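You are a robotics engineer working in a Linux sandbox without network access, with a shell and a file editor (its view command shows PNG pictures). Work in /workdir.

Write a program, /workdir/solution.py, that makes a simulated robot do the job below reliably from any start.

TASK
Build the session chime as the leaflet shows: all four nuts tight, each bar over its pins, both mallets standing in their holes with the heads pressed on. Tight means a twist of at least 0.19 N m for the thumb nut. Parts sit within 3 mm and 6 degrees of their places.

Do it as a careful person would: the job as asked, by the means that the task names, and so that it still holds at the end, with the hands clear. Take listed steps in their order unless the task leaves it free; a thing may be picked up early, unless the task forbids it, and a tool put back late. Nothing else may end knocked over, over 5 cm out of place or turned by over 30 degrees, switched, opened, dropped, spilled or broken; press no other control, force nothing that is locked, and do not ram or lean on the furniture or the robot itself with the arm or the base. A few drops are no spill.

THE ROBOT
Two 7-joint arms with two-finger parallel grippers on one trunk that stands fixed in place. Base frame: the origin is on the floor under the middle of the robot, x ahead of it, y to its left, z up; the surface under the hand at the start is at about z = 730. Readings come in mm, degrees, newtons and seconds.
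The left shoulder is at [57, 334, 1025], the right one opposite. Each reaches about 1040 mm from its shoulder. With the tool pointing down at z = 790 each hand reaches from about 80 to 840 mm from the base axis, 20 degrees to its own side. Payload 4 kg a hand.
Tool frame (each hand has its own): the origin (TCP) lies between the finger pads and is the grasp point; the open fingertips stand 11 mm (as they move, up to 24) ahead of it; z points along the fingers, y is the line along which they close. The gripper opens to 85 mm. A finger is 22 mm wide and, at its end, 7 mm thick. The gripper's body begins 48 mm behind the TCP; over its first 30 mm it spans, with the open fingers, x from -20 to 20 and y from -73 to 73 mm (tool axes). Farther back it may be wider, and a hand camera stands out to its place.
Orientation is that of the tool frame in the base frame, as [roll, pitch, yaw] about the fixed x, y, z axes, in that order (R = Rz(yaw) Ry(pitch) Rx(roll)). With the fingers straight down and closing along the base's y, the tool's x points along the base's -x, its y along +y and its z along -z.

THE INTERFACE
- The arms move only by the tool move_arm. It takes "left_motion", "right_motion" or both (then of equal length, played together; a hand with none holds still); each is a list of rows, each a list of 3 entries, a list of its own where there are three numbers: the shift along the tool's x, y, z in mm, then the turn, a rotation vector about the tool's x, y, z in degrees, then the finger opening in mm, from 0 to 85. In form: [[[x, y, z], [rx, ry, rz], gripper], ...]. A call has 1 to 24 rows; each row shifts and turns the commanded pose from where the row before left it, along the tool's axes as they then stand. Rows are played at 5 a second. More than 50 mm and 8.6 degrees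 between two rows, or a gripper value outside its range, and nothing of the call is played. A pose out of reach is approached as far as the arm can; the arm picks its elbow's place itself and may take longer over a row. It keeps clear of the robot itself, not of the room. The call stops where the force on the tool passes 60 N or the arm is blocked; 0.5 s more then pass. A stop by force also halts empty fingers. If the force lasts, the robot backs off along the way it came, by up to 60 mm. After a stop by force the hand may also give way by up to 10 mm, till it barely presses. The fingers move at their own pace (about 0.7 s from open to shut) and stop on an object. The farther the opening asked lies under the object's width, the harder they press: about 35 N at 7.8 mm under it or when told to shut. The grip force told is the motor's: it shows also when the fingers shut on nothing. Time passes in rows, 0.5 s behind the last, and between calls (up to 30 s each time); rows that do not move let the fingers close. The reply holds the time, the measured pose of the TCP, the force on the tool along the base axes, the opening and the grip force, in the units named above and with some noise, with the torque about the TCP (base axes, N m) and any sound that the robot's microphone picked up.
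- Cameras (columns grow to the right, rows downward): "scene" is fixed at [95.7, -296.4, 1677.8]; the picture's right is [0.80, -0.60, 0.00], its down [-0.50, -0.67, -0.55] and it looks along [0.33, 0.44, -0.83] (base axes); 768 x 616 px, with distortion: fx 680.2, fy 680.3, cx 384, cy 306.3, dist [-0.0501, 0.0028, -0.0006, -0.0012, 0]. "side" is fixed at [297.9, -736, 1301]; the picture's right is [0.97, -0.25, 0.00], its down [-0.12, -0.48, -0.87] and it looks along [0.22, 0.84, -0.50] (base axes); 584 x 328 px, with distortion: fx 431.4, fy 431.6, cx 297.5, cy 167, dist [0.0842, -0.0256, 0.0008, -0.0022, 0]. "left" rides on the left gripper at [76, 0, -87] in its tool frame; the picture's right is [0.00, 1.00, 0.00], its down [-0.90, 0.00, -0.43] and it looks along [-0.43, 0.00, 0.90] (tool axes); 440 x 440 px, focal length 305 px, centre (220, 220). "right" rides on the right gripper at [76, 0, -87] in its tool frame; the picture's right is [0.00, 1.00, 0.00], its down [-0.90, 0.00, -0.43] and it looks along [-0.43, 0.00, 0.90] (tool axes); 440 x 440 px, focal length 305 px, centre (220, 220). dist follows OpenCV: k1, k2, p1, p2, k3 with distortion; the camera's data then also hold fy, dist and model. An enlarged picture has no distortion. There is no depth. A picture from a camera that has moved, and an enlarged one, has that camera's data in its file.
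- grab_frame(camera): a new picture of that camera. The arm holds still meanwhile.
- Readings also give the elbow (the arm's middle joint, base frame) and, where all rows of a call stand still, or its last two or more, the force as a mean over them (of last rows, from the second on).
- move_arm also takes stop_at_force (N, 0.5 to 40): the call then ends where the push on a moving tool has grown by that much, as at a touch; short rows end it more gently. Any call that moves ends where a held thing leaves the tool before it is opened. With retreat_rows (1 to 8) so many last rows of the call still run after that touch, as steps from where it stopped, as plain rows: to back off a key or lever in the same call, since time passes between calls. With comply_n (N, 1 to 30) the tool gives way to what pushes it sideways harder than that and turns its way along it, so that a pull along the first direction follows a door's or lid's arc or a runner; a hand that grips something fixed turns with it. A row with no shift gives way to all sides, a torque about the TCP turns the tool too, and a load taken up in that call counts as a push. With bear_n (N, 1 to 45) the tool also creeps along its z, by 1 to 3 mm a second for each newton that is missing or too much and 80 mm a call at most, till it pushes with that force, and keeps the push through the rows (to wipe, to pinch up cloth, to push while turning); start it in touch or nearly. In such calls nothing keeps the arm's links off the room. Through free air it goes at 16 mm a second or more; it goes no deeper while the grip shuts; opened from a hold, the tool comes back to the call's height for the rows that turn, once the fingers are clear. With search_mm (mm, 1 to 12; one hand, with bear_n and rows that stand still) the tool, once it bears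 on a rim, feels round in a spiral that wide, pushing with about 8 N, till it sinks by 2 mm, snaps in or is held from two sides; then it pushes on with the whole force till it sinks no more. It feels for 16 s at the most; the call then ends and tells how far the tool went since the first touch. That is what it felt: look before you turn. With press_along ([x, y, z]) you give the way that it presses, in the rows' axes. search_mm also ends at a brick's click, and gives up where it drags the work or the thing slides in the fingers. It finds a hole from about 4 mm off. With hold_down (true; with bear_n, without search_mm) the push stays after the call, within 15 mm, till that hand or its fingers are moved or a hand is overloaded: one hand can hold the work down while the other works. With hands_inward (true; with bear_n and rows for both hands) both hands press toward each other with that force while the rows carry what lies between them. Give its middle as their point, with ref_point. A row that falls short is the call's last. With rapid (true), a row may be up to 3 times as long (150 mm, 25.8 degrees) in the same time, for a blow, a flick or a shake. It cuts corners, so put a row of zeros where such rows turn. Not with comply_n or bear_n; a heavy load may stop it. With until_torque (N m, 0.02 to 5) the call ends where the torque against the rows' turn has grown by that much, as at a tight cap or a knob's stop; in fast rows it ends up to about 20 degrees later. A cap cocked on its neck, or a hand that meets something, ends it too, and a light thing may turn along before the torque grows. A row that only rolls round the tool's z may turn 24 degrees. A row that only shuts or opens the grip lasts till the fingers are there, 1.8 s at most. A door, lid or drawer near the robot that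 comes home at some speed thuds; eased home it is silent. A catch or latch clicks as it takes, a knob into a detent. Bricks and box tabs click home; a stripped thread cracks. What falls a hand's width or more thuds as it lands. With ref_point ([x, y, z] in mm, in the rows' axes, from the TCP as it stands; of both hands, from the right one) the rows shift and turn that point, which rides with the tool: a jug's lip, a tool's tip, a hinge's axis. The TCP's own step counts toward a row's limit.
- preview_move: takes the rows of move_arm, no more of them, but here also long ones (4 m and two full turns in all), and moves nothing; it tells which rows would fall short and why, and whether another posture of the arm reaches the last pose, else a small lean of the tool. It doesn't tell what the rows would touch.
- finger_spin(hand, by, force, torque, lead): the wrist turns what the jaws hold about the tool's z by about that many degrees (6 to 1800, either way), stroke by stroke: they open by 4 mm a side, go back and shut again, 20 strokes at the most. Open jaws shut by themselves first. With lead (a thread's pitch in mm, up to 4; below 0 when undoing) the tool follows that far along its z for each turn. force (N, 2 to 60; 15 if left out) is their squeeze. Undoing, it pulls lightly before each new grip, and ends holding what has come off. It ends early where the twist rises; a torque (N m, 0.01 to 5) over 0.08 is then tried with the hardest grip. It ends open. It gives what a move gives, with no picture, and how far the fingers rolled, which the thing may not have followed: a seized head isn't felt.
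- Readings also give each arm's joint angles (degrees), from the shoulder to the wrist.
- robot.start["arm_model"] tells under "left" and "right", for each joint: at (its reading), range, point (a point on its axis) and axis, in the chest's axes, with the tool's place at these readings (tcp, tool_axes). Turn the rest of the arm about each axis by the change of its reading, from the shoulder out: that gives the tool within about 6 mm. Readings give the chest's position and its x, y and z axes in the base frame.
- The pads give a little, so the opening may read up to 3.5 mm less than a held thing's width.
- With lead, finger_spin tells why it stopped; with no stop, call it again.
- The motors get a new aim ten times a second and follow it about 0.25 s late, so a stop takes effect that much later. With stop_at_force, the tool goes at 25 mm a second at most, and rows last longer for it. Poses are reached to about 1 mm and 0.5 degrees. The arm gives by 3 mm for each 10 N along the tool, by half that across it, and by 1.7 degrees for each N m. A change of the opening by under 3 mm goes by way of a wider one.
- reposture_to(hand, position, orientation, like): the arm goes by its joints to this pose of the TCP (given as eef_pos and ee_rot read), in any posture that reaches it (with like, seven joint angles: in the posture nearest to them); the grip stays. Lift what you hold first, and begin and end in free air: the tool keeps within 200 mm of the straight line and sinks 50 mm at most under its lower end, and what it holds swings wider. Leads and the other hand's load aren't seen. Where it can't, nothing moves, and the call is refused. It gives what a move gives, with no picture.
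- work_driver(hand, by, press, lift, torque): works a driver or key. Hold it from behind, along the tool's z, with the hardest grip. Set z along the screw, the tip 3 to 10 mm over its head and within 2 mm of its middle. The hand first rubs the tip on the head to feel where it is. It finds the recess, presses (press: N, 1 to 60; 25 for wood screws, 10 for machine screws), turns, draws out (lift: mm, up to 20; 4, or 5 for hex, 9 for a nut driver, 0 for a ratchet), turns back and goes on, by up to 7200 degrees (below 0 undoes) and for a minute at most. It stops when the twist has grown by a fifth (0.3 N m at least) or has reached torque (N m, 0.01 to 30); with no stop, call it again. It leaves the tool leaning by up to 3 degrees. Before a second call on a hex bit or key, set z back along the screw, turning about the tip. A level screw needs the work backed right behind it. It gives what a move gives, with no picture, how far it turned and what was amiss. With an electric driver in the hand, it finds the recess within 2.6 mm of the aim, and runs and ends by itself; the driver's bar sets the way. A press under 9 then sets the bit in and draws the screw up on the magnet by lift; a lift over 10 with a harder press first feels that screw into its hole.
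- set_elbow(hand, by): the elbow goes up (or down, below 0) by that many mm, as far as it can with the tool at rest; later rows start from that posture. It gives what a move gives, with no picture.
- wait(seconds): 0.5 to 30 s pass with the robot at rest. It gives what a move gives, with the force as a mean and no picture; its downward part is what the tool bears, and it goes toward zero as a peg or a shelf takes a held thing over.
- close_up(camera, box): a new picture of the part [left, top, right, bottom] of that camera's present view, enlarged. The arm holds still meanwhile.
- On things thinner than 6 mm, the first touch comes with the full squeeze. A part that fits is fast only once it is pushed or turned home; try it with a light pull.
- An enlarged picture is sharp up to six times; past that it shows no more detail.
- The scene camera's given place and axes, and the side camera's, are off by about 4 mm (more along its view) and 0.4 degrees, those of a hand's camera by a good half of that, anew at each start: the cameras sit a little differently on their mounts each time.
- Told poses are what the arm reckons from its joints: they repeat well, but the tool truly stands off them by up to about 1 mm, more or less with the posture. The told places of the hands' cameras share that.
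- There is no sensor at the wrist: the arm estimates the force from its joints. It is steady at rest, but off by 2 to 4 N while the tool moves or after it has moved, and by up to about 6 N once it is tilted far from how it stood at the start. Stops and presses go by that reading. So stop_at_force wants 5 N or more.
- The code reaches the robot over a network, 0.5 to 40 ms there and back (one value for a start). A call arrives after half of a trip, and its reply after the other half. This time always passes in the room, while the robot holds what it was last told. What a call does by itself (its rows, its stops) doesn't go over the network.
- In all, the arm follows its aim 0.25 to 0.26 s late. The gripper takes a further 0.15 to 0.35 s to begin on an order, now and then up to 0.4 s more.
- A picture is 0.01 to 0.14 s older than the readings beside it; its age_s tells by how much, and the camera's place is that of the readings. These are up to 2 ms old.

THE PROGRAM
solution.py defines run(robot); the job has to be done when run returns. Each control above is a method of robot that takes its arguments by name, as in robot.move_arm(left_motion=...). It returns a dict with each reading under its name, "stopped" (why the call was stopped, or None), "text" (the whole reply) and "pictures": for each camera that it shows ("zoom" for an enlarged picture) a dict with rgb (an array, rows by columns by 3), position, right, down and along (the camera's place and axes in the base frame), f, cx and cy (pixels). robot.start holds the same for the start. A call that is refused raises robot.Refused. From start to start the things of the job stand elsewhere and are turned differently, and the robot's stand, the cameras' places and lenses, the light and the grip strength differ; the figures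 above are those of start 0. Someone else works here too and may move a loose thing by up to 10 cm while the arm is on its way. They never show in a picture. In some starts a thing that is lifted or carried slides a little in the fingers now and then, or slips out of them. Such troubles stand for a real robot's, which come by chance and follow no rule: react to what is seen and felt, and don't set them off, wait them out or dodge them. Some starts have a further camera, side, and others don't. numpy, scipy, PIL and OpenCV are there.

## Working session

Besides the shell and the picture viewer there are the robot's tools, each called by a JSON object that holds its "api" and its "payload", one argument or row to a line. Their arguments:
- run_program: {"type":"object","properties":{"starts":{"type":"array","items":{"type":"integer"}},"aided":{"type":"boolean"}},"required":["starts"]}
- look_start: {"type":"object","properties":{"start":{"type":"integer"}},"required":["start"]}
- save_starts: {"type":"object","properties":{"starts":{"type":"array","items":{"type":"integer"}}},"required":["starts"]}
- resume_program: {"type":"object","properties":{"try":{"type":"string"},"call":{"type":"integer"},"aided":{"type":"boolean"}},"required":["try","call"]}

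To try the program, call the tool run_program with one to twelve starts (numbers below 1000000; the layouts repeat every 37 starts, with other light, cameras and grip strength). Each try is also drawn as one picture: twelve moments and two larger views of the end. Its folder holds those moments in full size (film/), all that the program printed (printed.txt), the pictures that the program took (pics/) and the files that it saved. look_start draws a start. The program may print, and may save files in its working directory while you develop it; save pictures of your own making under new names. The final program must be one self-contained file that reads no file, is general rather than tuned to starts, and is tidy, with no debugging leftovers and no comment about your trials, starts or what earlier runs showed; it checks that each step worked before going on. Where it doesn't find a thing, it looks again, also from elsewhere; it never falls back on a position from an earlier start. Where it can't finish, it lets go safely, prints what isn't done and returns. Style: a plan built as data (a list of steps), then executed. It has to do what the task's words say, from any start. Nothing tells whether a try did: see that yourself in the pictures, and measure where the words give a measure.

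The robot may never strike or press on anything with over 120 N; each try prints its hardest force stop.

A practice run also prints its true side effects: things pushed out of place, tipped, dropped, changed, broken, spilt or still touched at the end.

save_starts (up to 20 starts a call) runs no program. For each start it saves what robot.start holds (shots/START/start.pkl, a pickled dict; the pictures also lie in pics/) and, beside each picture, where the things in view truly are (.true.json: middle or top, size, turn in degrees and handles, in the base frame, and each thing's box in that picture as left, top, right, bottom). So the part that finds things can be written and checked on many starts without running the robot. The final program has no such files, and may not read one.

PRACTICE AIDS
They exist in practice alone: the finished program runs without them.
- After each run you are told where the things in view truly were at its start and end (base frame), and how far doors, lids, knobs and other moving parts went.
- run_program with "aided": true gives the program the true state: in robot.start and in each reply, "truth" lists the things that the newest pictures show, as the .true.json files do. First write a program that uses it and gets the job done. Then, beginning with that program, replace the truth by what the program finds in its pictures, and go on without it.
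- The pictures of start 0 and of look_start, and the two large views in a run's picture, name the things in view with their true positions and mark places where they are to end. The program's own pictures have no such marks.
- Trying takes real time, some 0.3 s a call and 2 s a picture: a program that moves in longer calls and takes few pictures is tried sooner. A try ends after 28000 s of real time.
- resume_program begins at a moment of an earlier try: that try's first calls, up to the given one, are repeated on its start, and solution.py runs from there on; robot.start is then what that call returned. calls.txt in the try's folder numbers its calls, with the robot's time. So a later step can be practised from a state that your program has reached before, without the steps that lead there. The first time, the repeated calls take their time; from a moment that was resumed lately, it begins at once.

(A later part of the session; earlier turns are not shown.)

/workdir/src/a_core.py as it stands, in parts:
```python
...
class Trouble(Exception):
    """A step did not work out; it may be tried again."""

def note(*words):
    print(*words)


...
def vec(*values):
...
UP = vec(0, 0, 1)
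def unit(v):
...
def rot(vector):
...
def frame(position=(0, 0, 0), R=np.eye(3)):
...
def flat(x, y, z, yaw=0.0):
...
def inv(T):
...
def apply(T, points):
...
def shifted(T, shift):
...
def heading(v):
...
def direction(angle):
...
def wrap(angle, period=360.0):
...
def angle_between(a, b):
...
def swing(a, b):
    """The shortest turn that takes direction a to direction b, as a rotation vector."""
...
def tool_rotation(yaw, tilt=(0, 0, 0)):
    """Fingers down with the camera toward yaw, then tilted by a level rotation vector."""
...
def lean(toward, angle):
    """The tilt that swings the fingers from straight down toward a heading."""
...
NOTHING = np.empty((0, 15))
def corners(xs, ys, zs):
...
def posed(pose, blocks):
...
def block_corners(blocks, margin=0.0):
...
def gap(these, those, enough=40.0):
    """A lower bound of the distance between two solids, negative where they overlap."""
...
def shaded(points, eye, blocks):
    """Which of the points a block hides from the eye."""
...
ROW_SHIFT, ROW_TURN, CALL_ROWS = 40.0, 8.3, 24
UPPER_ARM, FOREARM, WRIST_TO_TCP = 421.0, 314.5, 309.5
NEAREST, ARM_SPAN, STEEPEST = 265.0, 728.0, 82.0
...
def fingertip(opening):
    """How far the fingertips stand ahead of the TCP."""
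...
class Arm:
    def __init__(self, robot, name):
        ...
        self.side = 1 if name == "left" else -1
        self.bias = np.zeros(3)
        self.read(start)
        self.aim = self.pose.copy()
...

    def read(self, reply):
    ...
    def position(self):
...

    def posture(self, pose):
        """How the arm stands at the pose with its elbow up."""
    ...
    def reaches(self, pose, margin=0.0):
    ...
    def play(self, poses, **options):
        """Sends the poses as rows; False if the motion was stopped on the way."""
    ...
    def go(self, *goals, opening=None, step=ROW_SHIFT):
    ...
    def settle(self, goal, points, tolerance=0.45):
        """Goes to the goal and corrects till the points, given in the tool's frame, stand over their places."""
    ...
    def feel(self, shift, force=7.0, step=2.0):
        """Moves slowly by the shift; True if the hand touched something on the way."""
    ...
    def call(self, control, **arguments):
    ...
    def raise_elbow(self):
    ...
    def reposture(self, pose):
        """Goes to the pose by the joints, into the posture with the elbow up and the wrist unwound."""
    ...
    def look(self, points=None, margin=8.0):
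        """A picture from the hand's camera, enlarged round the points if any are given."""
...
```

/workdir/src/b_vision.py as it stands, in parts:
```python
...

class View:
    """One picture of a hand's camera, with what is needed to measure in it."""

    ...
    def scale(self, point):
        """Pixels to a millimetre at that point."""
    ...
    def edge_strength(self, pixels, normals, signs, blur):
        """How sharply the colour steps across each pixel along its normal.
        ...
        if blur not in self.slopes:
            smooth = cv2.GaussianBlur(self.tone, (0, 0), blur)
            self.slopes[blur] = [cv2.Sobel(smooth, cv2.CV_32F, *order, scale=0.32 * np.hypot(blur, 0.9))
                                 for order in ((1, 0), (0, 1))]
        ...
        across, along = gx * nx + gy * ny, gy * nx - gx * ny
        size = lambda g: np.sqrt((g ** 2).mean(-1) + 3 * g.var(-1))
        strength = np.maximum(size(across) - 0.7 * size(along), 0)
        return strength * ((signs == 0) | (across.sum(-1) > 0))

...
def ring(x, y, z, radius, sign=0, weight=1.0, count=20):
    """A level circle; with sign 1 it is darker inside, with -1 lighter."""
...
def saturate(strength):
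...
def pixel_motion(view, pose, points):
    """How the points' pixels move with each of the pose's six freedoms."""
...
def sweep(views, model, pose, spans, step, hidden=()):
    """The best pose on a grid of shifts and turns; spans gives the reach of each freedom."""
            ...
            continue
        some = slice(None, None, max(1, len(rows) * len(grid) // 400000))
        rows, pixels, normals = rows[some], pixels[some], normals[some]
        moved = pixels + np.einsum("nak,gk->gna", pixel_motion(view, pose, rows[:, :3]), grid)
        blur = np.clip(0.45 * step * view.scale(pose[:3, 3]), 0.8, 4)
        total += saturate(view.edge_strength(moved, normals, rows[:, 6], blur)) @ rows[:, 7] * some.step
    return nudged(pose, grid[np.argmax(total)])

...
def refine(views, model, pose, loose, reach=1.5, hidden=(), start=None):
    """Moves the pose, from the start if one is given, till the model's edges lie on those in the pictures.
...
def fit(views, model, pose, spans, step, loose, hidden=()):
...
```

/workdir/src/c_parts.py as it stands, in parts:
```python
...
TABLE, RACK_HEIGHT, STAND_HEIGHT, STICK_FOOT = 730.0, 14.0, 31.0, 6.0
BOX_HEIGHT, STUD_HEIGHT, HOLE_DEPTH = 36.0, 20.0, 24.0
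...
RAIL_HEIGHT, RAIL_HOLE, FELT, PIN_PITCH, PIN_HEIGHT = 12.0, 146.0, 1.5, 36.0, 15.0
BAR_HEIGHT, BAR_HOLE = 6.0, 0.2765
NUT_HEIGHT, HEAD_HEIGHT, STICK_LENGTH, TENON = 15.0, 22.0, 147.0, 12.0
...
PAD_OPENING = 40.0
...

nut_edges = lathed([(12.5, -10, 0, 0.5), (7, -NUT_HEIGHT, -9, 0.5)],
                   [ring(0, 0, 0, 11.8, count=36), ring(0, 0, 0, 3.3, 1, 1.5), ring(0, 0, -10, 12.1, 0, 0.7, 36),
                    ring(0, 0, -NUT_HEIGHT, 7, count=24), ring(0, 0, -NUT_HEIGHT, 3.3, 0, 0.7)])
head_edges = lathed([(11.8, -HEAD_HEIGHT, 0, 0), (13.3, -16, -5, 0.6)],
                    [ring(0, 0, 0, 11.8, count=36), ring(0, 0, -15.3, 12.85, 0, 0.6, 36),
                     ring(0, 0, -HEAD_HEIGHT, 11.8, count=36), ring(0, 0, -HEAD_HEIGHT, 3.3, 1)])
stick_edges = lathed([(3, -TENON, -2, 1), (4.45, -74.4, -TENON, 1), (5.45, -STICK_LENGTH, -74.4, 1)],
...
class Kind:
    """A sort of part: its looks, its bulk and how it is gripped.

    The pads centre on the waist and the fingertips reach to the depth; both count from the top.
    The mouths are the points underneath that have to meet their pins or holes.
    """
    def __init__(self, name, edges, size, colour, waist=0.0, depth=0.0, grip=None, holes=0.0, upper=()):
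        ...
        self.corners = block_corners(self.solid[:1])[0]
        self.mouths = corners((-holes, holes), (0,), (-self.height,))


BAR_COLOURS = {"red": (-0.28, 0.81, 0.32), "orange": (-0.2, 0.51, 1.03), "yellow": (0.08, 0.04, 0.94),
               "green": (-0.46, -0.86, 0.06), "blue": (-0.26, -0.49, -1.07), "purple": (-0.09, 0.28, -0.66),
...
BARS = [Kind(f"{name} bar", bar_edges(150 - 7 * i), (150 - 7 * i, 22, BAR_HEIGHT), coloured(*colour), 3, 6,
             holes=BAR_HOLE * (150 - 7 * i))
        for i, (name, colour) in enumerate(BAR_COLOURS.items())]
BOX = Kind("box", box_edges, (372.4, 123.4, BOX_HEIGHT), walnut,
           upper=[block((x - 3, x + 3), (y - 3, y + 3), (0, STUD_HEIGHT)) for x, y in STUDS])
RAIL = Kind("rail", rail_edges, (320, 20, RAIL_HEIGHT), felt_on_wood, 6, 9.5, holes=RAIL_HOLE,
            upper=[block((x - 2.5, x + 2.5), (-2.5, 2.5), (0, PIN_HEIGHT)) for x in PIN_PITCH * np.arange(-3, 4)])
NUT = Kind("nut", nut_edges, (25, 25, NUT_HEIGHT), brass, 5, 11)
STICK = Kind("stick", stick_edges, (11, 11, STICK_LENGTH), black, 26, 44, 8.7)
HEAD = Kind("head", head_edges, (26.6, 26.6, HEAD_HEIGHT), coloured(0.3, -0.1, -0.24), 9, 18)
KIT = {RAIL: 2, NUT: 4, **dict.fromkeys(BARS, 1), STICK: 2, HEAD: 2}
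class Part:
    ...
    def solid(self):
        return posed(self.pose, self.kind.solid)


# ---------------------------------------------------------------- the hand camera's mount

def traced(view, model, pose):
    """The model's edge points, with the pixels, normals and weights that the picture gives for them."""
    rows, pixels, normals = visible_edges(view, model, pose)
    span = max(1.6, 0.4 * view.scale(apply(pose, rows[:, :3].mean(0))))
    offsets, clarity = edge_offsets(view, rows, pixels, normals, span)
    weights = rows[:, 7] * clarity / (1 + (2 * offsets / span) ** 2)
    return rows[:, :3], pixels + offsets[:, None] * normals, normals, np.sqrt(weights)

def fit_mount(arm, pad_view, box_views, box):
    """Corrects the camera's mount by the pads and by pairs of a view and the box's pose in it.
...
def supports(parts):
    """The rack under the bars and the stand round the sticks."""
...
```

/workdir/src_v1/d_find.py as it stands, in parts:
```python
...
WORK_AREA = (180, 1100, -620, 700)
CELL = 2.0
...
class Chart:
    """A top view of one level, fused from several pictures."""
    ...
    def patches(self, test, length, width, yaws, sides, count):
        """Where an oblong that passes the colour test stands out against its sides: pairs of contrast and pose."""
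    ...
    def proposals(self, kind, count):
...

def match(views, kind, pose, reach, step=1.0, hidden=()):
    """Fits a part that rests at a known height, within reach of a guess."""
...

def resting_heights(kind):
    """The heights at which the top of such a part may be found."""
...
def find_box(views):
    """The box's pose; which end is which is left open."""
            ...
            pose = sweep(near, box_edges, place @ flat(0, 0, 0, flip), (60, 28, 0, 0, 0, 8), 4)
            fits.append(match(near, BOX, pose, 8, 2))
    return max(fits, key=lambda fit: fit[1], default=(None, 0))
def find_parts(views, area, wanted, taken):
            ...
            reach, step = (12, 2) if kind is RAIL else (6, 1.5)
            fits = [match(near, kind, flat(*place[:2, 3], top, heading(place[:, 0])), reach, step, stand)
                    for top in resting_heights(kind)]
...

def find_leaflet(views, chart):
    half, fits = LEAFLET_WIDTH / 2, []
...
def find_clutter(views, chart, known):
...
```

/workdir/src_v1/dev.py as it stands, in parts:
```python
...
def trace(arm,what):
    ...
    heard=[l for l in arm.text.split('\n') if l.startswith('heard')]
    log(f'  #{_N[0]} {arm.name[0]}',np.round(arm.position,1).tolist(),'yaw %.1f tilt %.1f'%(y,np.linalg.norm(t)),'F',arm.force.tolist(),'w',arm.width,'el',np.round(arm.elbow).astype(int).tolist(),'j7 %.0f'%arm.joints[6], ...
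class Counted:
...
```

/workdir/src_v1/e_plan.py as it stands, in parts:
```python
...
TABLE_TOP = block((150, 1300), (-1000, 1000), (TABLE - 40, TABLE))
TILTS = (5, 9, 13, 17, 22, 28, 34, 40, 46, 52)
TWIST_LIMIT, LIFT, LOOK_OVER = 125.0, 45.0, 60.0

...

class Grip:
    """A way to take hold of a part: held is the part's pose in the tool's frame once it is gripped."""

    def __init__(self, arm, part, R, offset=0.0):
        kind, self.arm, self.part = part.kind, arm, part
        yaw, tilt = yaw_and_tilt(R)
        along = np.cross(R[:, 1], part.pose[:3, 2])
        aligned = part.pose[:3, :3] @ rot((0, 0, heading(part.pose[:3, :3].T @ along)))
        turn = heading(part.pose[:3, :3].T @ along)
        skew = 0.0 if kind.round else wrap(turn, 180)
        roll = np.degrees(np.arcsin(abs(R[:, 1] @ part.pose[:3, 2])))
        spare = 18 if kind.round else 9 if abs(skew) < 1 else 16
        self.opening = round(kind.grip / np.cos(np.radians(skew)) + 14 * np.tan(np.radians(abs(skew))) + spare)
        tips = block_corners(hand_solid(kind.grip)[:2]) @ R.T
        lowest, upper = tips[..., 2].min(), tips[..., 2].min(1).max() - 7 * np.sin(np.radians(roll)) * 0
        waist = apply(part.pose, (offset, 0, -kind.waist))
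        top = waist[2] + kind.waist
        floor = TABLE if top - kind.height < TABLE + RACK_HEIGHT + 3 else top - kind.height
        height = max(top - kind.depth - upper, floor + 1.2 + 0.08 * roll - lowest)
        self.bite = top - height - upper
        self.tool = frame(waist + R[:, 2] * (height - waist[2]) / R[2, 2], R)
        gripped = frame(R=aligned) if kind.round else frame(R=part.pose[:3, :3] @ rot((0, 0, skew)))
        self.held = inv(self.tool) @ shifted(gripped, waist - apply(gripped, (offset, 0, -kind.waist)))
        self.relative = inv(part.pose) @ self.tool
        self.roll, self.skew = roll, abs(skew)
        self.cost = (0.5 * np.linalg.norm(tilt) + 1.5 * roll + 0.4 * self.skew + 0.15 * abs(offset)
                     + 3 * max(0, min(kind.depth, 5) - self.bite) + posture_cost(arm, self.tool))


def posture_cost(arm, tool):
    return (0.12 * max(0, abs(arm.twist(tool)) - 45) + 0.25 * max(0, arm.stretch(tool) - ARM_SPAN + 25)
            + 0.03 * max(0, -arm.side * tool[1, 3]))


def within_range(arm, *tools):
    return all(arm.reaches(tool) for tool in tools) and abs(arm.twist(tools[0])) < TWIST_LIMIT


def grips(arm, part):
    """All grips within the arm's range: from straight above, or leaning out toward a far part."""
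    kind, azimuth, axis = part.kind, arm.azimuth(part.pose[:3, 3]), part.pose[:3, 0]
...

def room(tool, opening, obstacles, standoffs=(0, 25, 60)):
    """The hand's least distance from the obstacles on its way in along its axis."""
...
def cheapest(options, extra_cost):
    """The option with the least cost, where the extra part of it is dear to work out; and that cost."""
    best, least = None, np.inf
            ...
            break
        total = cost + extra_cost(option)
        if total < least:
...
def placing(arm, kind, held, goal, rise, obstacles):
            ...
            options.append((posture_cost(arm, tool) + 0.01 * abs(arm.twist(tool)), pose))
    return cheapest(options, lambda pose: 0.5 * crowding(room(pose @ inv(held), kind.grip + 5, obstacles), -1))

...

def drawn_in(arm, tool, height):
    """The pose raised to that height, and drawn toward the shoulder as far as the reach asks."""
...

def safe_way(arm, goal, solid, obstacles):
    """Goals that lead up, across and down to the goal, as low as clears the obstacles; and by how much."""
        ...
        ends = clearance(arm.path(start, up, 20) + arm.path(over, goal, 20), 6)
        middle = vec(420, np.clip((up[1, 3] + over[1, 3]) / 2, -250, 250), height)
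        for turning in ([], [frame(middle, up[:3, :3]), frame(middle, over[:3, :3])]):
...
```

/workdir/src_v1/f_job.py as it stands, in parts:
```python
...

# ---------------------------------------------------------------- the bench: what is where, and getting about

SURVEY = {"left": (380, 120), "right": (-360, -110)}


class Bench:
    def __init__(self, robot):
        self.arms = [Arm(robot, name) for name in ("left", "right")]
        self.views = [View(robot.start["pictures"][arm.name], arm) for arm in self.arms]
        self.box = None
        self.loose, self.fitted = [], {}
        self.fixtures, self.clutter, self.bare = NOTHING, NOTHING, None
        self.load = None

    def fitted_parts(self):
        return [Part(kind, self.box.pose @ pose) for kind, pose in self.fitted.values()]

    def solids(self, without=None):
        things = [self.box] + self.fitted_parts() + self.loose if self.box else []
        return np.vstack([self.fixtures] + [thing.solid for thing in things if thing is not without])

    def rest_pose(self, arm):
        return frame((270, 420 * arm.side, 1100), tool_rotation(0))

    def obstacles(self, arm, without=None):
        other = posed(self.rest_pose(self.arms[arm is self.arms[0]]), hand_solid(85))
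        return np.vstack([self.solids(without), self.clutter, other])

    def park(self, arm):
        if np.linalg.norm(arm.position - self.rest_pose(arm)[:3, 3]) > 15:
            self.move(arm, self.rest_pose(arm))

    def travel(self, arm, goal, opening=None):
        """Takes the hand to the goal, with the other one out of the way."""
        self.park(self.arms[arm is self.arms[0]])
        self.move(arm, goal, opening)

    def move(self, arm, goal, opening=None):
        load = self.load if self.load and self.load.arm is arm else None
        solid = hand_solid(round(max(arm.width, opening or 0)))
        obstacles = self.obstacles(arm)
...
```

View /workdir/v/a.png

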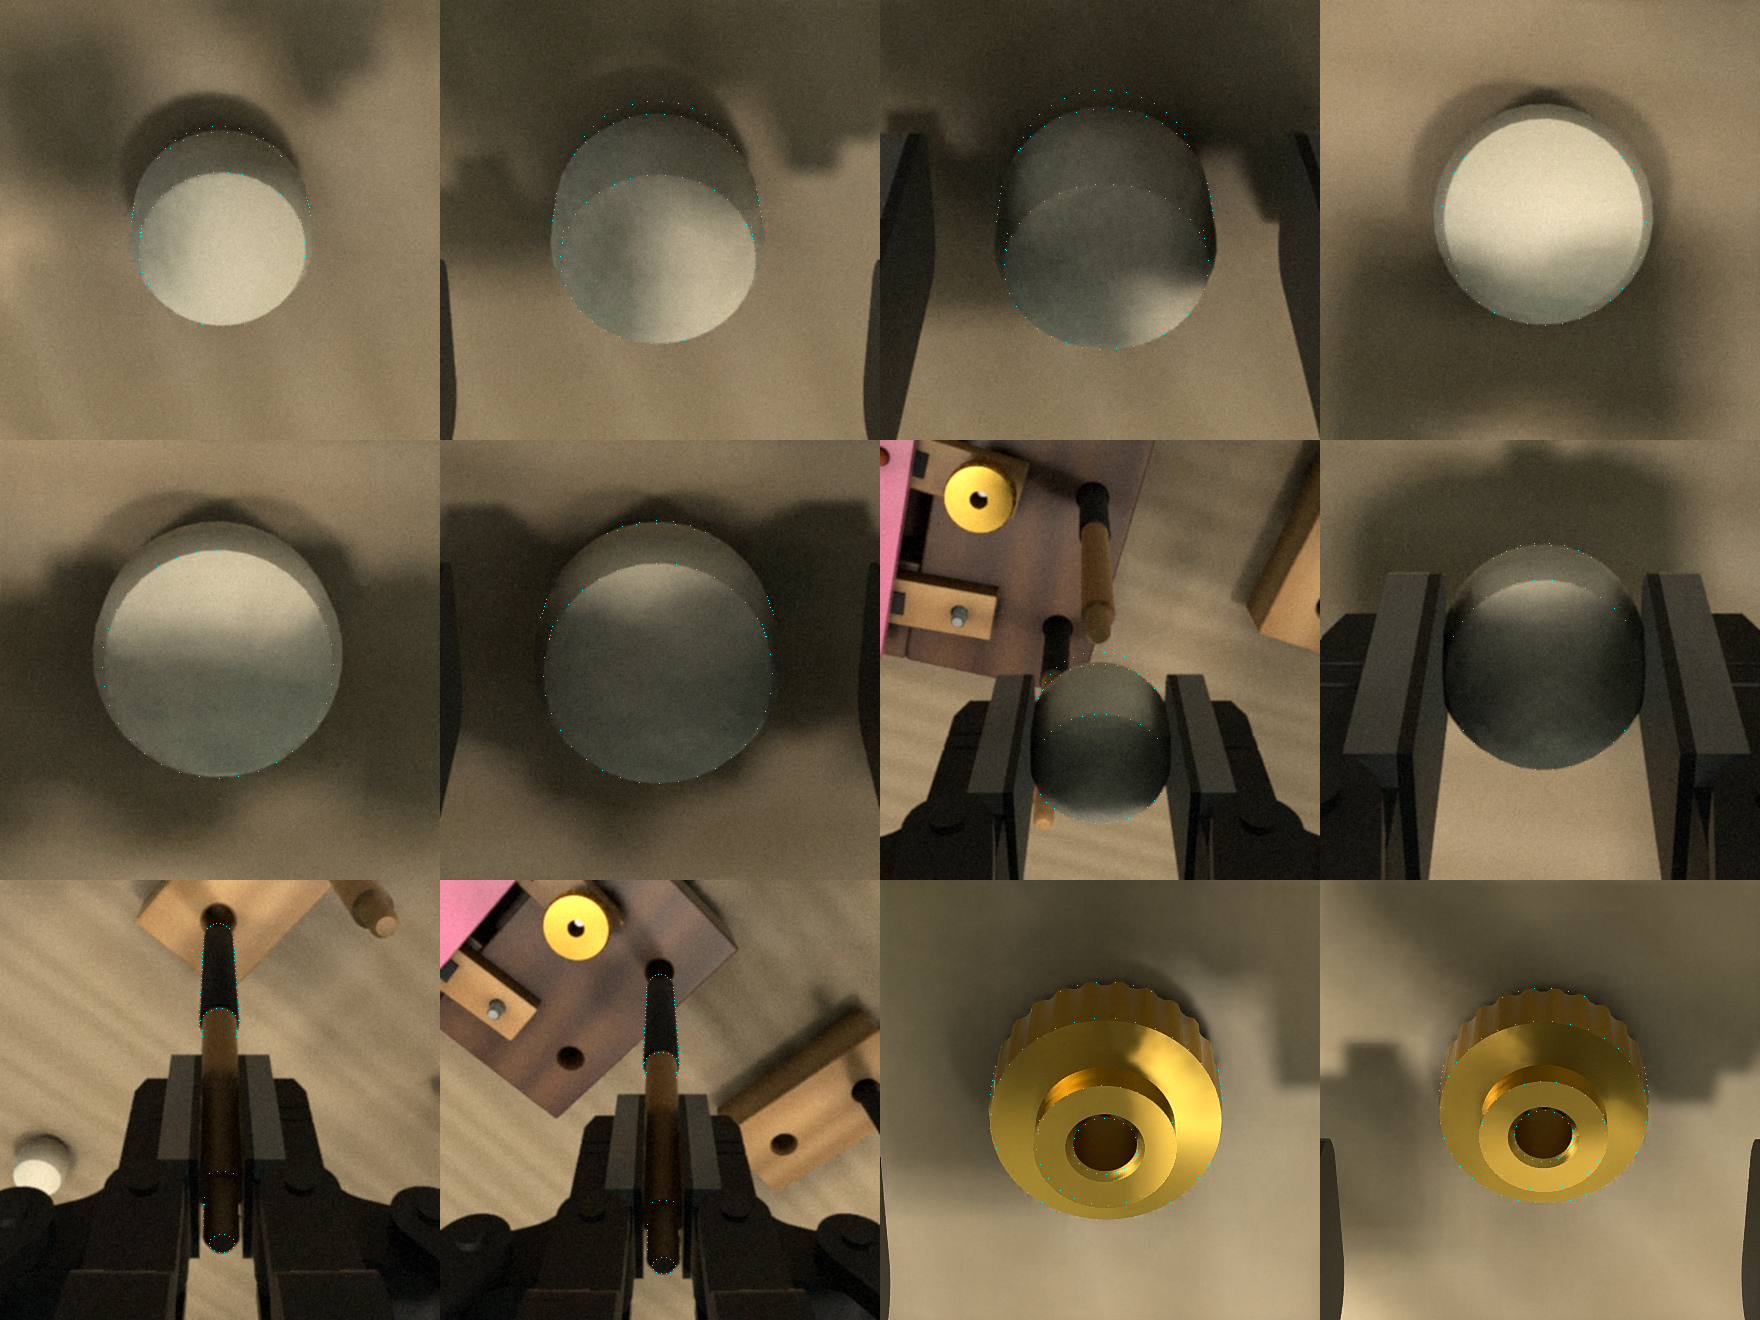

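```bash
cd /workdir && python3 - <<'E'
p='src/c_parts.py'; s=open(p).read()
s=s.replace('''(7, -NUT_HEIGHT, -9, 0.5)],''','''(7.25, -NUT_HEIGHT, -9, 0.5)],''').replace("ring(0, 0, -10, 12.1, 0, 0.7, 36),","ring(0, 0, -10, 12.5, 0, 0.6, 36),")
s=s.replace("ring(0, 0, -NUT_HEIGHT, 7, count=24), ring(0, 0, -NUT_HEIGHT, 3.3, 0, 0.7)])","ring(0, 0, -NUT_HEIGHT, 7.25, count=24), ring(0, 0, -NUT_HEIGHT, 4.1, 0, 0.7)])")
s=s.replace("[(11.8, -HEAD_HEIGHT, 0, 0), (13.3, -16, -5, 0.6)]","[(11.8, -17, 0, 0), (13.3, -13, -5, 0.6), (9, -HEAD_HEIGHT, 0, 0)]").replace("ring(0, 0, -HEAD_HEIGHT, 11.8, count=36)","ring(0, 0, -HEAD_HEIGHT, 9, count=36)")
s=s.replace('''    The pads centre on the waist and the fingertips reach to the depth; both count from the top.
''','''    The pads centre on the waist and the fingertips reach to the depth; both count from the top.
''')
s=s.replace('''        self.mouths = corners((-holes, holes), (0,), (-self.height,))
''','''        self.mouths = corners((-holes, holes), (0,), (-self.height,))
        band = min(waist, depth - waist)
        self.band, self.flanks = 2 * band, corners((0,), (-self.grip / 2, self.grip / 2), np.linspace(-band, band, 25) - waist)
''')
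s=s.replace('''RAIL = Kind("rail", rail_edges, (320, 20, RAIL_HEIGHT), felt_on_wood, 6, 9.5,''','''RAIL = Kind("rail", rail_edges, (320, 20, RAIL_HEIGHT), felt_on_wood, 4.75, 9.5,''')
s=s.replace('''        return posed(self.pose, self.kind.solid)
''','''        return posed(self.pose, self.kind.solid)

    @property
    def middle(self):
        return apply(self.pose, (0, 0, -self.kind.height / 2))

    @property
    def floor(self):
        """The lowest that the fingertips may go beside it."""
        lowest = apply(self.pose, self.kind.corners)[:, 2].min()
        return TABLE if lowest < TABLE + (RACK_HEIGHT + 3 if self.kind in BARS else 2) else lowest
''')
open(p,'w').write(s)

p='src/b_vision.py'; s=open(p).read()
s=s.replace('''        some = slice(None, None, max(1, len(rows) * len(grid) // 400000))
        rows, pixels, normals = rows[some], pixels[some], normals[some]
        moved = pixels + np.einsum("nak,gk->gna", pixel_motion(view, pose, rows[:, :3]), grid)
        blur = np.clip(0.45 * step * view.scale(pose[:3, 3]), 0.8, 4)
        total += saturate(view.edge_strength(moved, normals, rows[:, 6], blur)) @ rows[:, 7] * some.step
''','''        some = slice(None, None, max(1, min(len(rows) * len(grid) // 400000, len(rows) // 45)))
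        rows, pixels, normals = rows[some], pixels[some], normals[some]
        motion = np.float32(pixel_motion(view, pose, rows[:, :3]).reshape(-1, 6).T)
        blur = np.clip(0.45 * step * view.scale(pose[:3, 3]), 0.8, 4)
        for first in range(0, len(grid), 2000):
            moved = np.float32(pixels) + (np.float32(grid[first:first + 2000]) @ motion).reshape(-1, len(rows), 2)
            strength = view.edge_strength(moved, np.float32(normals), rows[:, 6], blur)
            total[first:first + 2000] += saturate(strength) @ rows[:, 7] * some.step
''')
s=s.replace('''        size = lambda g: np.sqrt((g ** 2).mean(-1) + 3 * g.var(-1))
''','''        size = lambda g: np.sqrt(np.einsum("...k,...k->...", g, g))
''')
s=s.replace("        return strength * ((signs == 0) | (across.sum(-1) > 0))","        return strength * ((signs == 0) | (across[..., 0] > 0))")
s=s.replace("            smooth = cv2.GaussianBlur(self.tone, (0, 0), blur)\n","            smooth = cv2.GaussianBlur(self.tone @ CONTRASTS.T, (0, 0), blur)\n")
s=s.replace('''class View:
''','''# Lightness, and two axes of hue that count more than it does.
CONTRASTS = np.float32([[1, 1, 1] / np.float64(3), [1, -1, 0] * np.sqrt([2 / 3]), [1, 1, -2] * np.sqrt([2 / 9])])


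class View:
''').replace("CONTRASTS = np.float32([[1, 1, 1] / np.float64(3), [1, -1, 0] * np.sqrt([2 / 3]), [1, 1, -2] * np.sqrt([2 / 9])])","CONTRASTS = np.float32([[0.333, 0.333, 0.333], [0.816, -0.816, 0], [0.471, 0.471, -0.943]])")
open(p,'w').write(s)

p='src/d_find.py'; s=open(p).read()
a=s.index("def match("); b=s.index("def resting_heights(")
s=s[:a]+'''def match(views, part, reach, step=1.0, hidden=()):
    """Fits a part whose height and tilt are known, within reach of its pose."""
    kind, standing = part.kind, part.kind.round and abs(part.pose[2, 2]) > 0.97
    level = flat(*part.middle, heading(part.pose[:, 0]))
    attitude = inv(level) @ part.pose
    turn = 0 if standing else min(np.degrees(2 * reach / max(kind.length, kind.height)), 15)
    level, share = fit(views, turned(kind.edges, attitude), level, (reach, reach, 0, 0, 0, turn), step,
                       (reach, reach, 0.25, 0, 0, turn), hidden)
    return level @ attitude, share


'''+s[b:]
s=s.replace("fits.append(match(near, BOX, pose, 8, 2))","fits.append(match(near, Part(BOX, pose), 8, 2))")
s=s.replace("fits = [match(near, kind, flat(*place[:2, 3], top, heading(place[:, 0])), reach, step, stand)","fits = [match(near, Part(kind, flat(*place[:2, 3], top, heading(place[:, 0]))), reach, step, stand)")
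s=s.replace('''def find_leaflet(''','''def glimpses(views, area, kind, known):
    """Places, the likeliest first, where a part may lie that is none of the known ones."""
    places = []
    for level in TABLE + vec(8, 24, 42, 58):
        chart = Chart(views, area, level)
        places += chart.proposals(kind, 8 if kind.round else 3)
        if kind is STICK:
            places += chart.patches(black, 70, 10, np.arange(0, 180, 10), (-90, 90), 4)
    alike = [part.middle for part in known if part.kind is kind]
    chosen = []
    for contrast, place in sorted(places, key=lambda pair: -pair[0]):
        if all(np.linalg.norm((place[:3, 3] - other)[:2]) > 18 for other in alike):
            alike.append(place[:3, 3])
            chosen.append(place)
            log("glimpse %.2f" % contrast, show(place))  # dev
    return chosen


def attitudes(kind):
    """The ways in which a fallen part may lie, as poses round the middle of what was glimpsed; and the spans to search."""
    middle = frame((0, 0, kind.height * (0.75 if kind is STICK else 0.5)))
    if kind is STICK:
        turns, spans = [(0, yaw) for yaw in (0,)] + [(tilt, yaw) for tilt in (60, 75, 90) for yaw in (0, 180)], (14, 6, 14, 0, 7, 7)
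        return [flat(0, 0, 0, yaw) @ frame(R=rot((0, tilt, 0))) @ middle for tilt, yaw in turns], spans
    if kind.round:
        turns = [(0, 0), (180, 0)] + [(tilt, yaw) for tilt in (40, 90) for yaw in range(0, 360, 15)]
        return [flat(0, 0, 0, yaw) @ frame(R=rot((0, tilt, 0))) @ middle for tilt, yaw in turns], (8, 8, 12, 0, 0, 0)
    pitches, rolls = ((0, -7, 7), (0, -35, 35, -90, 90)) if kind is RAIL else ((0, -14, 14, -28, 28), (0, -35, 35, 90))
    spans = (18, 6, 12, 0, 3.5, 2) if kind is RAIL else (12, 6, 12, 0, 7, 5)
    return [frame(R=rot((0, pitch, 0)) @ rot((roll, 0, 0))) @ middle for pitch in pitches for roll in rolls], spans


def locate(views, kind, place, hidden):
    """The pose of a part that lies any way up near the place, and the share of its edges found."""
    (poses, spans), fits = attitudes(kind), []
    for attitude in poses:
        model = turned(kind.edges, attitude)
        step = 2 if kind.round and kind is not STICK else 3
        level = sweep(views, model, place, spans, step, hidden)
        level, share = refine(views, model, level, (5, 5, 5, 15, 15, 15), 1.5 * step, hidden)
        fits.append((level @ attitude, share))
    best = sorted(fits, key=lambda fit: -fit[1])[:3]
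    return max((refine(views, kind.edges, pose, (2, 2, 2, 5, 5, 0 if kind.round else 2), 1.5, hidden) for pose, _ in best),
               key=lambda fit: fit[1])


def find_leaflet(''')
open(p,'w').write(s)

p='src/e_plan.py'; s=open(p).read()
a=s.index("class Grip:"); b=s.index("def room(")
s=s[:a]+'''class Grip:
    """A way to take hold of a part: held is the part's pose in the tool's frame once it is gripped."""

    def __init__(self, arm, part, R, offset):
        kind, self.arm, self.part = part.kind, arm, part
        jaws = R[:, 1] @ part.pose[:3, :3]
        turn = wrap(heading(jaws) - 90, 180)
        self.skew, self.roll = 0.0 if kind.round else abs(turn), math.degrees(math.asin(abs(jaws[2])))
        spare = 18 if kind.round else 9 if self.skew < 1 else 16
        self.opening = round((kind.grip + 14 * math.sin(math.radians(self.skew))) / math.cos(math.radians(self.skew)) + spare)
        # Closing turns a part that lies askew till it is flat against the pads.
        grasped = part.pose @ flat(offset, 0, 0, turn)
        tip, asides = fingertip(kind.grip), vec(0, -3, 3, -6, 6, -8, 8)
        places = apply(grasped, (0, 0, -kind.waist)) + (kind.depth - kind.waist - tip) * R[:, 2] + np.outer(asides, R[:, 0])
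        lowest = places[:, 2] + (block_corners(hand_solid(kind.grip)[:2]) @ R[2]).min()
        places += np.outer(np.maximum(part.floor + 1.2 + 0.08 * self.roll - lowest, 0) / R[2, 2], R[:, 2])
        flanks = (apply(grasped, kind.flanks) - places[:, None]) @ R
        covered = (np.abs(flanks[..., 0]) < 11) & (flanks[..., 2] < tip + 0.01)
        bites = covered.reshape(len(places), 2, -1).mean(2).min(1) * kind.band
        best = np.argmax(np.minimum(bites, 8) - 0.15 * np.abs(asides))
        self.bite, self.tool = bites[best], frame(places[best], R)
        self.held = inv(self.tool) @ grasped @ frame((-offset, 0, 0))
        self.relative = inv(part.pose) @ self.tool

    def cost(self):
        """What speaks against the grip, apart from its tilt and its surroundings."""
        lifted, looking = shifted(self.tool, LIFT * UP), backed(self.tool, self.part.kind.depth + LOOK_OVER)
        if self.bite < 2.8 or not within_range(self.arm, self.tool, lifted, looking):
            return np.inf
        return 1.5 * self.roll + 0.4 * self.skew + 3 * max(0, 5 - self.bite) + posture_cost(self.arm, self.tool)


def posture_cost(arm, tool):
    posture = arm.posture(tool)
    return (0.12 * max(0, abs(posture.twist) - 45) + 0.25 * max(0, posture.stretch - ARM_SPAN + 25)
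            + 0.03 * max(0, -arm.side * tool[1, 3]))


def within_range(arm, *tools):
    return all(arm.reaches(tool) for tool in tools) and abs(arm.twist(tools[0])) < TWIST_LIMIT


def approaches(arm, part):
    """The tool's rotations and offsets along the part that are worth trying, each with a first cost."""
    kind, azimuth = part.kind, arm.azimuth(part.middle)
    line = part.pose[:3, 2 if kind.round else 0]
    ways = [azimuth + aside for aside in range(0, 360, 20)]
    if abs(line[2]) < 0.97:
        ways += [heading(line), heading(-line)]
    level_jaws = [tool_rotation(toward, lean(toward, tilt)) for toward in ways for tilt in TILTS]
    rotations = []
    for z in [-UP] + [R[:, 2] for R in level_jaws]:
        y = unit(np.cross(z, unit(line * (0, 0, 1)) if abs(line[2]) > 0.997 else line))
        rotations += [np.column_stack([np.cross(y, z) * side, y * side, z]) for side in (-1, 1) if y.any()]
    if abs(line[2]) > 0.997:
        rotations += [tool_rotation(azimuth + yaw) for yaw in range(-135, 136, 15)]
    if kind in BARS and part.floor == TABLE and part.pose[2, 3] < TABLE + BAR_HEIGHT + 3:
        rotations += [R for R in level_jaws if abs(R[:, 1] @ line) < 0.78]
    offsets = (0,) if kind.round else (0, -35, 35, -70, 70) if kind is RAIL else (0, -12, 12, -28, 28)
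    return [(0.5 * angle_between(R[:, 2], -UP) + 0.15 * abs(offset) * (1 if kind is RAIL else 2), R, offset)
            for R in rotations if abs(R[:, 1] @ part.pose[:3, 2]) < 0.36
            for offset in offsets if arm.reaches(frame(apply(part.pose, (offset, 0, -kind.waist)), R), -25)]


def laying(kind, held, upright):
    """The tool's pose that puts the held part on the table, at the origin, upright or on its side; or None."""
    level = tool_rotation(0)
    axis = level @ held[:3, 2]
    top = axis if upright else unit(UP - axis * axis[2])
    if not top.any():
        return None
    turn = swing(top, UP)
    for slack in (0, 8, 16)[:1 if not kind.round else 3 if upright else 2]:
        tool = frame(R=rot(turn - unit(turn) * min(slack, np.linalg.norm(turn))) @ level)
        part = tool @ held
        tilt = math.hypot(*part[:2, 2])
        bottom = (min(part[2, 3], apply(part, (0, 0, -kind.height))[2]) - kind.width / 2 * tilt * (0.6 if upright else 1)
                  if kind.round else apply(part, kind.corners)[:, 2].min())
        hand = block_corners(posed(tool, hand_solid(kind.grip + 12)))[..., 2].min(1)
        floor = min(bottom, hand[:2].min())
        if bottom - floor < 5 and hand[2:].min() - floor > 3 and hand[4:].min() - floor > 8:
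            return shifted(tool, vec(*-apply(part, (0, 0, -kind.height / 2))[:2], TABLE - floor))
    return None


'''+s[b:]
s=s.replace("TILTS = (5, 9, 13, 17, 22, 28, 34, 40, 46, 52)\nTWIST_LIMIT, LIFT, LOOK_OVER = 125.0, 45.0, 60.0","TILTS = (5, 9, 13, 17, 22, 28, 34, 40, 46, 52)\nTWIST_LIMIT, LIFT, LOOK_OVER = 140.0, 30.0, 60.0")
a=s.index("def drawn_in("); b=s.index("def safe_way(")
s=s[:a]+'''def raised(arm, tool, height):
    """The pose at that height, moved toward the shoulder or away from it as far as the arm's range asks."""
    tool = frame((*tool[:2, 3], max(height, tool[2, 3])), tool[:3, :3])
    for _ in range(60):
        posture = arm.posture(tool)
        outward = -1 if posture.stretch > ARM_SPAN else int(posture.stretch < NEAREST or posture.rise > STEEPEST)
        if not outward:
            break
        tool = shifted(tool, 5 * outward * direction(arm.azimuth(apply(tool, (0, 0, -WRIST_TO_TCP)))))
    return tool


'''+s[b:]
s=s.replace("drawn_in(","raised(").replace("middle = vec(420,","middle = vec(470,")
open(p,'w').write(s)
E
python3 - <<'E'
p='/workdir/src/f_job.py'; s=open(p).read()
head=s[:s.index("# ---------------------------------------------------------------- the bench")]
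body='''# ---------------------------------------------------------------- the bench: what is where, and getting about

LANES = {"left": (380, 120), "right": (-360, -110)}


class Bench:
    def __init__(self, robot):
        self.arms = [Arm(robot, name) for name in ("left", "right")]
        self.views = [View(robot.start["pictures"][arm.name], arm) for arm in self.arms]
        self.box = None
        self.loose, self.fitted = [], {}
        self.fixtures, self.clutter, self.bare = NOTHING, NOTHING, None
        self.load = None

    def things(self):
        fitted = [Part(kind, self.box.pose @ pose) for kind, pose in self.fitted.values()]
        return [self.box] + fitted + self.loose if self.box else []

    def solids(self, without=None):
        return np.vstack([self.fixtures] + [thing.solid for thing in self.things() if thing is not without])

    def other(self, arm):
        return self.arms[arm is self.arms[0]]

    def obstacles(self, arm, without=None):
        return np.vstack([self.solids(without), self.clutter, posed(self.other(arm).rest, hand_solid(85))])

    def park(self, arm):
        if not arm.resting():
            self.move(arm, arm.ready)
            arm.go(arm.rest)

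    def travel(self, arm, goal, opening=None):
        """Takes the hand to the goal, with the other one out of the way."""
        self.park(self.other(arm))
        if arm.resting():
            arm.go(arm.ready)
        self.move(arm, goal, opening)

    def move(self, arm, goal, opening=None):
        load = self.load if self.load and self.load.arm is arm else None
        solid = hand_solid(round(max(arm.width, opening or 0)))
        if load:
            solid = np.vstack([solid, posed(load.held, load.kind.solid)])
        goals, margin = safe_way(arm, goal, solid, np.vstack([self.obstacles(arm), TABLE_TOP]))
        trace_way(goals, margin)
        if margin < 0:
            raise Trouble("no free way for the hand")
        arm.raise_elbow()
        arm.go(*goals, opening=opening, step=30 if load else ROW_SHIFT)
        arm.raise_elbow()

    def viewpoint(self, arm, point, distance, twist=0.0):
        """A pose in reach and in the clear from which to see the point, or None."""
        azimuth = arm.azimuth(point)
        for tilt, more in itertools.product((0, 10, -10, 20, -20, 30, 40, 50), (0, 60)):
            tool = aimed(arm, point, distance + more, azimuth + twist, lean(azimuth, tilt))
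            if arm.reaches(tool, 8) and gap(posed(tool, hand_solid(85)), self.obstacles(arm)) > 25:
                return tool
        return None

    def look_round(self, arm, point, distance, twists, points=None, opening=85):
        """Pictures of the point from several sides, enlarged round the points if any are given."""
        views = []
        for twist in twists:
            tool = self.viewpoint(arm, point, distance, twist)
            if tool is not None:
                self.travel(arm, tool, None if self.load else opening)
                views.append(arm.look(points))
                dump(views[-1], "round")
        return views

    def nearest_arm(self, point):
        return min(self.arms, key=lambda arm: np.linalg.norm((point - arm.shoulder)[:2]))

    # Looking round

    def scan(self, shift=0.0):
        """Pictures of the whole table from high above it."""
        views = []
        for arm in self.arms:
            outer, inner = LANES[arm.name]
            for x, y, z, tilt in ((460, outer, 1120, 4), (620, outer, 1100, 32), (620, inner, 1100, 32),
                                  (460, inner, 1120, 4)):
                self.travel(arm, frame((x + shift / 2, y - shift * arm.side, z), tool_rotation(0, lean(0, tilt))), 85)
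                views.append(arm.look())
                dump(views[-1], "survey")
        return views

    def box_views(self, arm, twists):
        return [view for end, turns in ((-150, twists), (150, twists[::-1]))
                for view in self.look_round(arm, apply(self.box.pose, (end, 0, 0)), 290, turns,
                                            apply(self.box.pose, corners((end - 45, end + 45), (-62, 62), (0,))), PAD_OPENING)]

    def calibrate(self, arm):
        """Corrects the arm's camera by the box; returns the box's pose as that arm sees it."""
        views = self.box_views(arm, (-80, 80))
        pads = arm.look(apply(arm.pose, corners((11,), (-28, 28), (-15, 21))), 4)
        dump(pads, "fing")
        guesses = [self.box.pose @ flat(0, 0, 0, flip) for flip in (0, 180)]
        fits = [[fit([view], box_edges, guess, (10, 10, 0, 0, 0, 0), 1.5, (8, 8, 4, 0.3, 0.3, 1.5)) for view in views]
                for guess in guesses]
        flip = np.argmax([sum(share for _, share in way) for way in fits])
        good = [(view, pose) for view, (pose, share) in zip(views, fits[flip]) if share > 0.6]
        log("calibration", arm.name, [[round(float(fit[1]), 2) for fit in way] for way in fits])
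        if len(good) < 2:
            raise Trouble("the box is not where it was seen")
        return fit_mount(arm, pads, good, guesses[flip])

    def survey(self, shift=0.0):
        """Finds the box, calibrates both hands on it and takes stock of the parts."""
        self.views += self.scan(shift)
        pose, share = find_box(self.views)
        if share < 0.25:
            raise Trouble("the box was not found")
        self.box = Part(BOX, pose)
        self.take_stock()
        seen = {}
        for arm in self.arms[::-1]:
            seen[arm] = self.box.pose = self.calibrate(arm)
        along = sum(pose[:3, 0] for pose in seen.values())
        self.box.pose = flat(*np.mean([pose[:2, 3] for pose in seen.values()], 0), TABLE + BOX_HEIGHT, heading(along))
        for arm, pose in seen.items():
            arm.correct(pose[:3, 3] - self.box.pose[:3, 3])
            log("box", arm.name, show(pose), "bias", arm.bias.round(2))
        self.take_stock()
        if len(self.loose) < sum(KIT.values()):
            self.views += self.scan(shift + 70)
            self.take_stock()

    def take_stock(self):
        self.loose, chart = find_parts(self.views, WORK_AREA, KIT, self.box.solid)
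        self.fixtures = np.vstack([find_leaflet(self.views, chart), supports(self.loose)])
        self.clutter, self.bare = find_clutter(self.views, chart, self.solids())
        log("stock", len(self.loose), [(p.kind.name[:4], *p.pose[:3, 3].round().astype(int).tolist(), round(float(p.merit), 2)) for p in self.loose])
        dump_state(self)

    def search(self, kind, point):
        """Looks for a part that is not where it was: round the point first, then all over the table."""
        point = vec(*point[:2], TABLE)
        views = self.look_round(self.nearest_arm(point), point, 400, (-100, 0, 100))
        if self.examine(views, (point[0] - 260, point[0] + 260, point[1] - 260, point[1] + 260), kind):
            return
        if not self.examine(views + self.scan(), WORK_AREA, kind):
            raise Trouble(f"a {kind.name} was not found")

    def examine(self, views, area, kind):
        """Takes a close look at the likely places in the pictures; True if the part lies at one."""
        size = 14 + np.linalg.norm(kind.corners[0] * (1, 1, 0.75))
        for place in glimpses(views, area, kind, self.things())[:4] if views else []:
            spot = place[:3, 3]
            near = self.look_round(self.nearest_arm(spot), spot, 200 + size / 2, (-110, 0, 110),
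                                   spot + size * corners((-0.8, 0.8), (-0.8, 0.8), (0,)))
            if len(near) < 2:
                continue
            dump_locate(near, kind, place, self.solids())
            pose, share = locate(near, kind, place, self.solids())
            log("LOCATE", kind.name, "%.2f" % share, show(pose), "middle", Part(kind, pose).middle.round(1), "tilt %.0f" % angle_between(pose[:3, 2], UP))
            if share > 0.5:
                self.loose.append(Part(kind, pose))
                return True
        return False

    # The box

    def chime_edges(self):
        """The model of the box with the parts that are fitted to it."""
        parts = [Part(BOX, np.eye(4))] + [Part(kind, pose) for kind, pose in self.fitted.values()]

        @functools.lru_cache(None)
        def edges(*eye):
            rows = []
            for part in parts:
                own = turned(part.kind.edges, part.pose)(vec(*eye))
                others = np.vstack([NOTHING] + [other.solid for other in parts[1:] if other is not part])
                if part.kind in (BOX, RAIL):
                    rows.append(own[~shaded(own[:, :3], vec(*eye), others)])
            return np.vstack(rows)
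        return lambda eye: edges(*np.round(eye / 5) * 5)

    def box_in(self, view, hidden):
        """The box's pose as this close picture shows it."""
        pose, share = fit([view], self.chime_edges(), self.box.pose, (3, 3, 0, 0, 0, 0), 1.0,
                          (1.0, 1.0, 0.25, 0, 0, 0.15), hidden)
        log("box check %.2f" % share, show(inv(self.box.pose) @ pose))
        if share < 0.5:
            raise BoxMoved("the box is not where it was")
        return pose

    def find_box_again(self, arm):
        views = self.look_round(arm, self.box.pose[:3, 3], 330, (-60, 60))
        model = self.chime_edges()
        hidden = np.vstack([NOTHING] + [posed(view.tool @ self.load.held, self.load.kind.solid) for view in views if self.load])
        guesses = [sweep(views, model, self.box.pose @ flat(x, y, 0, yaw), (36, 36, 0, 0, 0, 4), 4, hidden)
                   for x, y, yaw in corners((0, -70, 70), (0, -70, 70), (0, -9, 9, -18, 18))]
        pose, share = max((refine(views, model, guess, (5, 5, 0.25, 0, 0, 3), 5, hidden) for guess in guesses),
                          key=lambda fit: fit[1])
        log("BOX AGAIN %.2f" % share, show(inv(self.box.pose) @ pose))
        if share > 0.4:
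            self.box.pose = flat(*pose[:2, 3], TABLE + BOX_HEIGHT, heading(pose[:, 0]))


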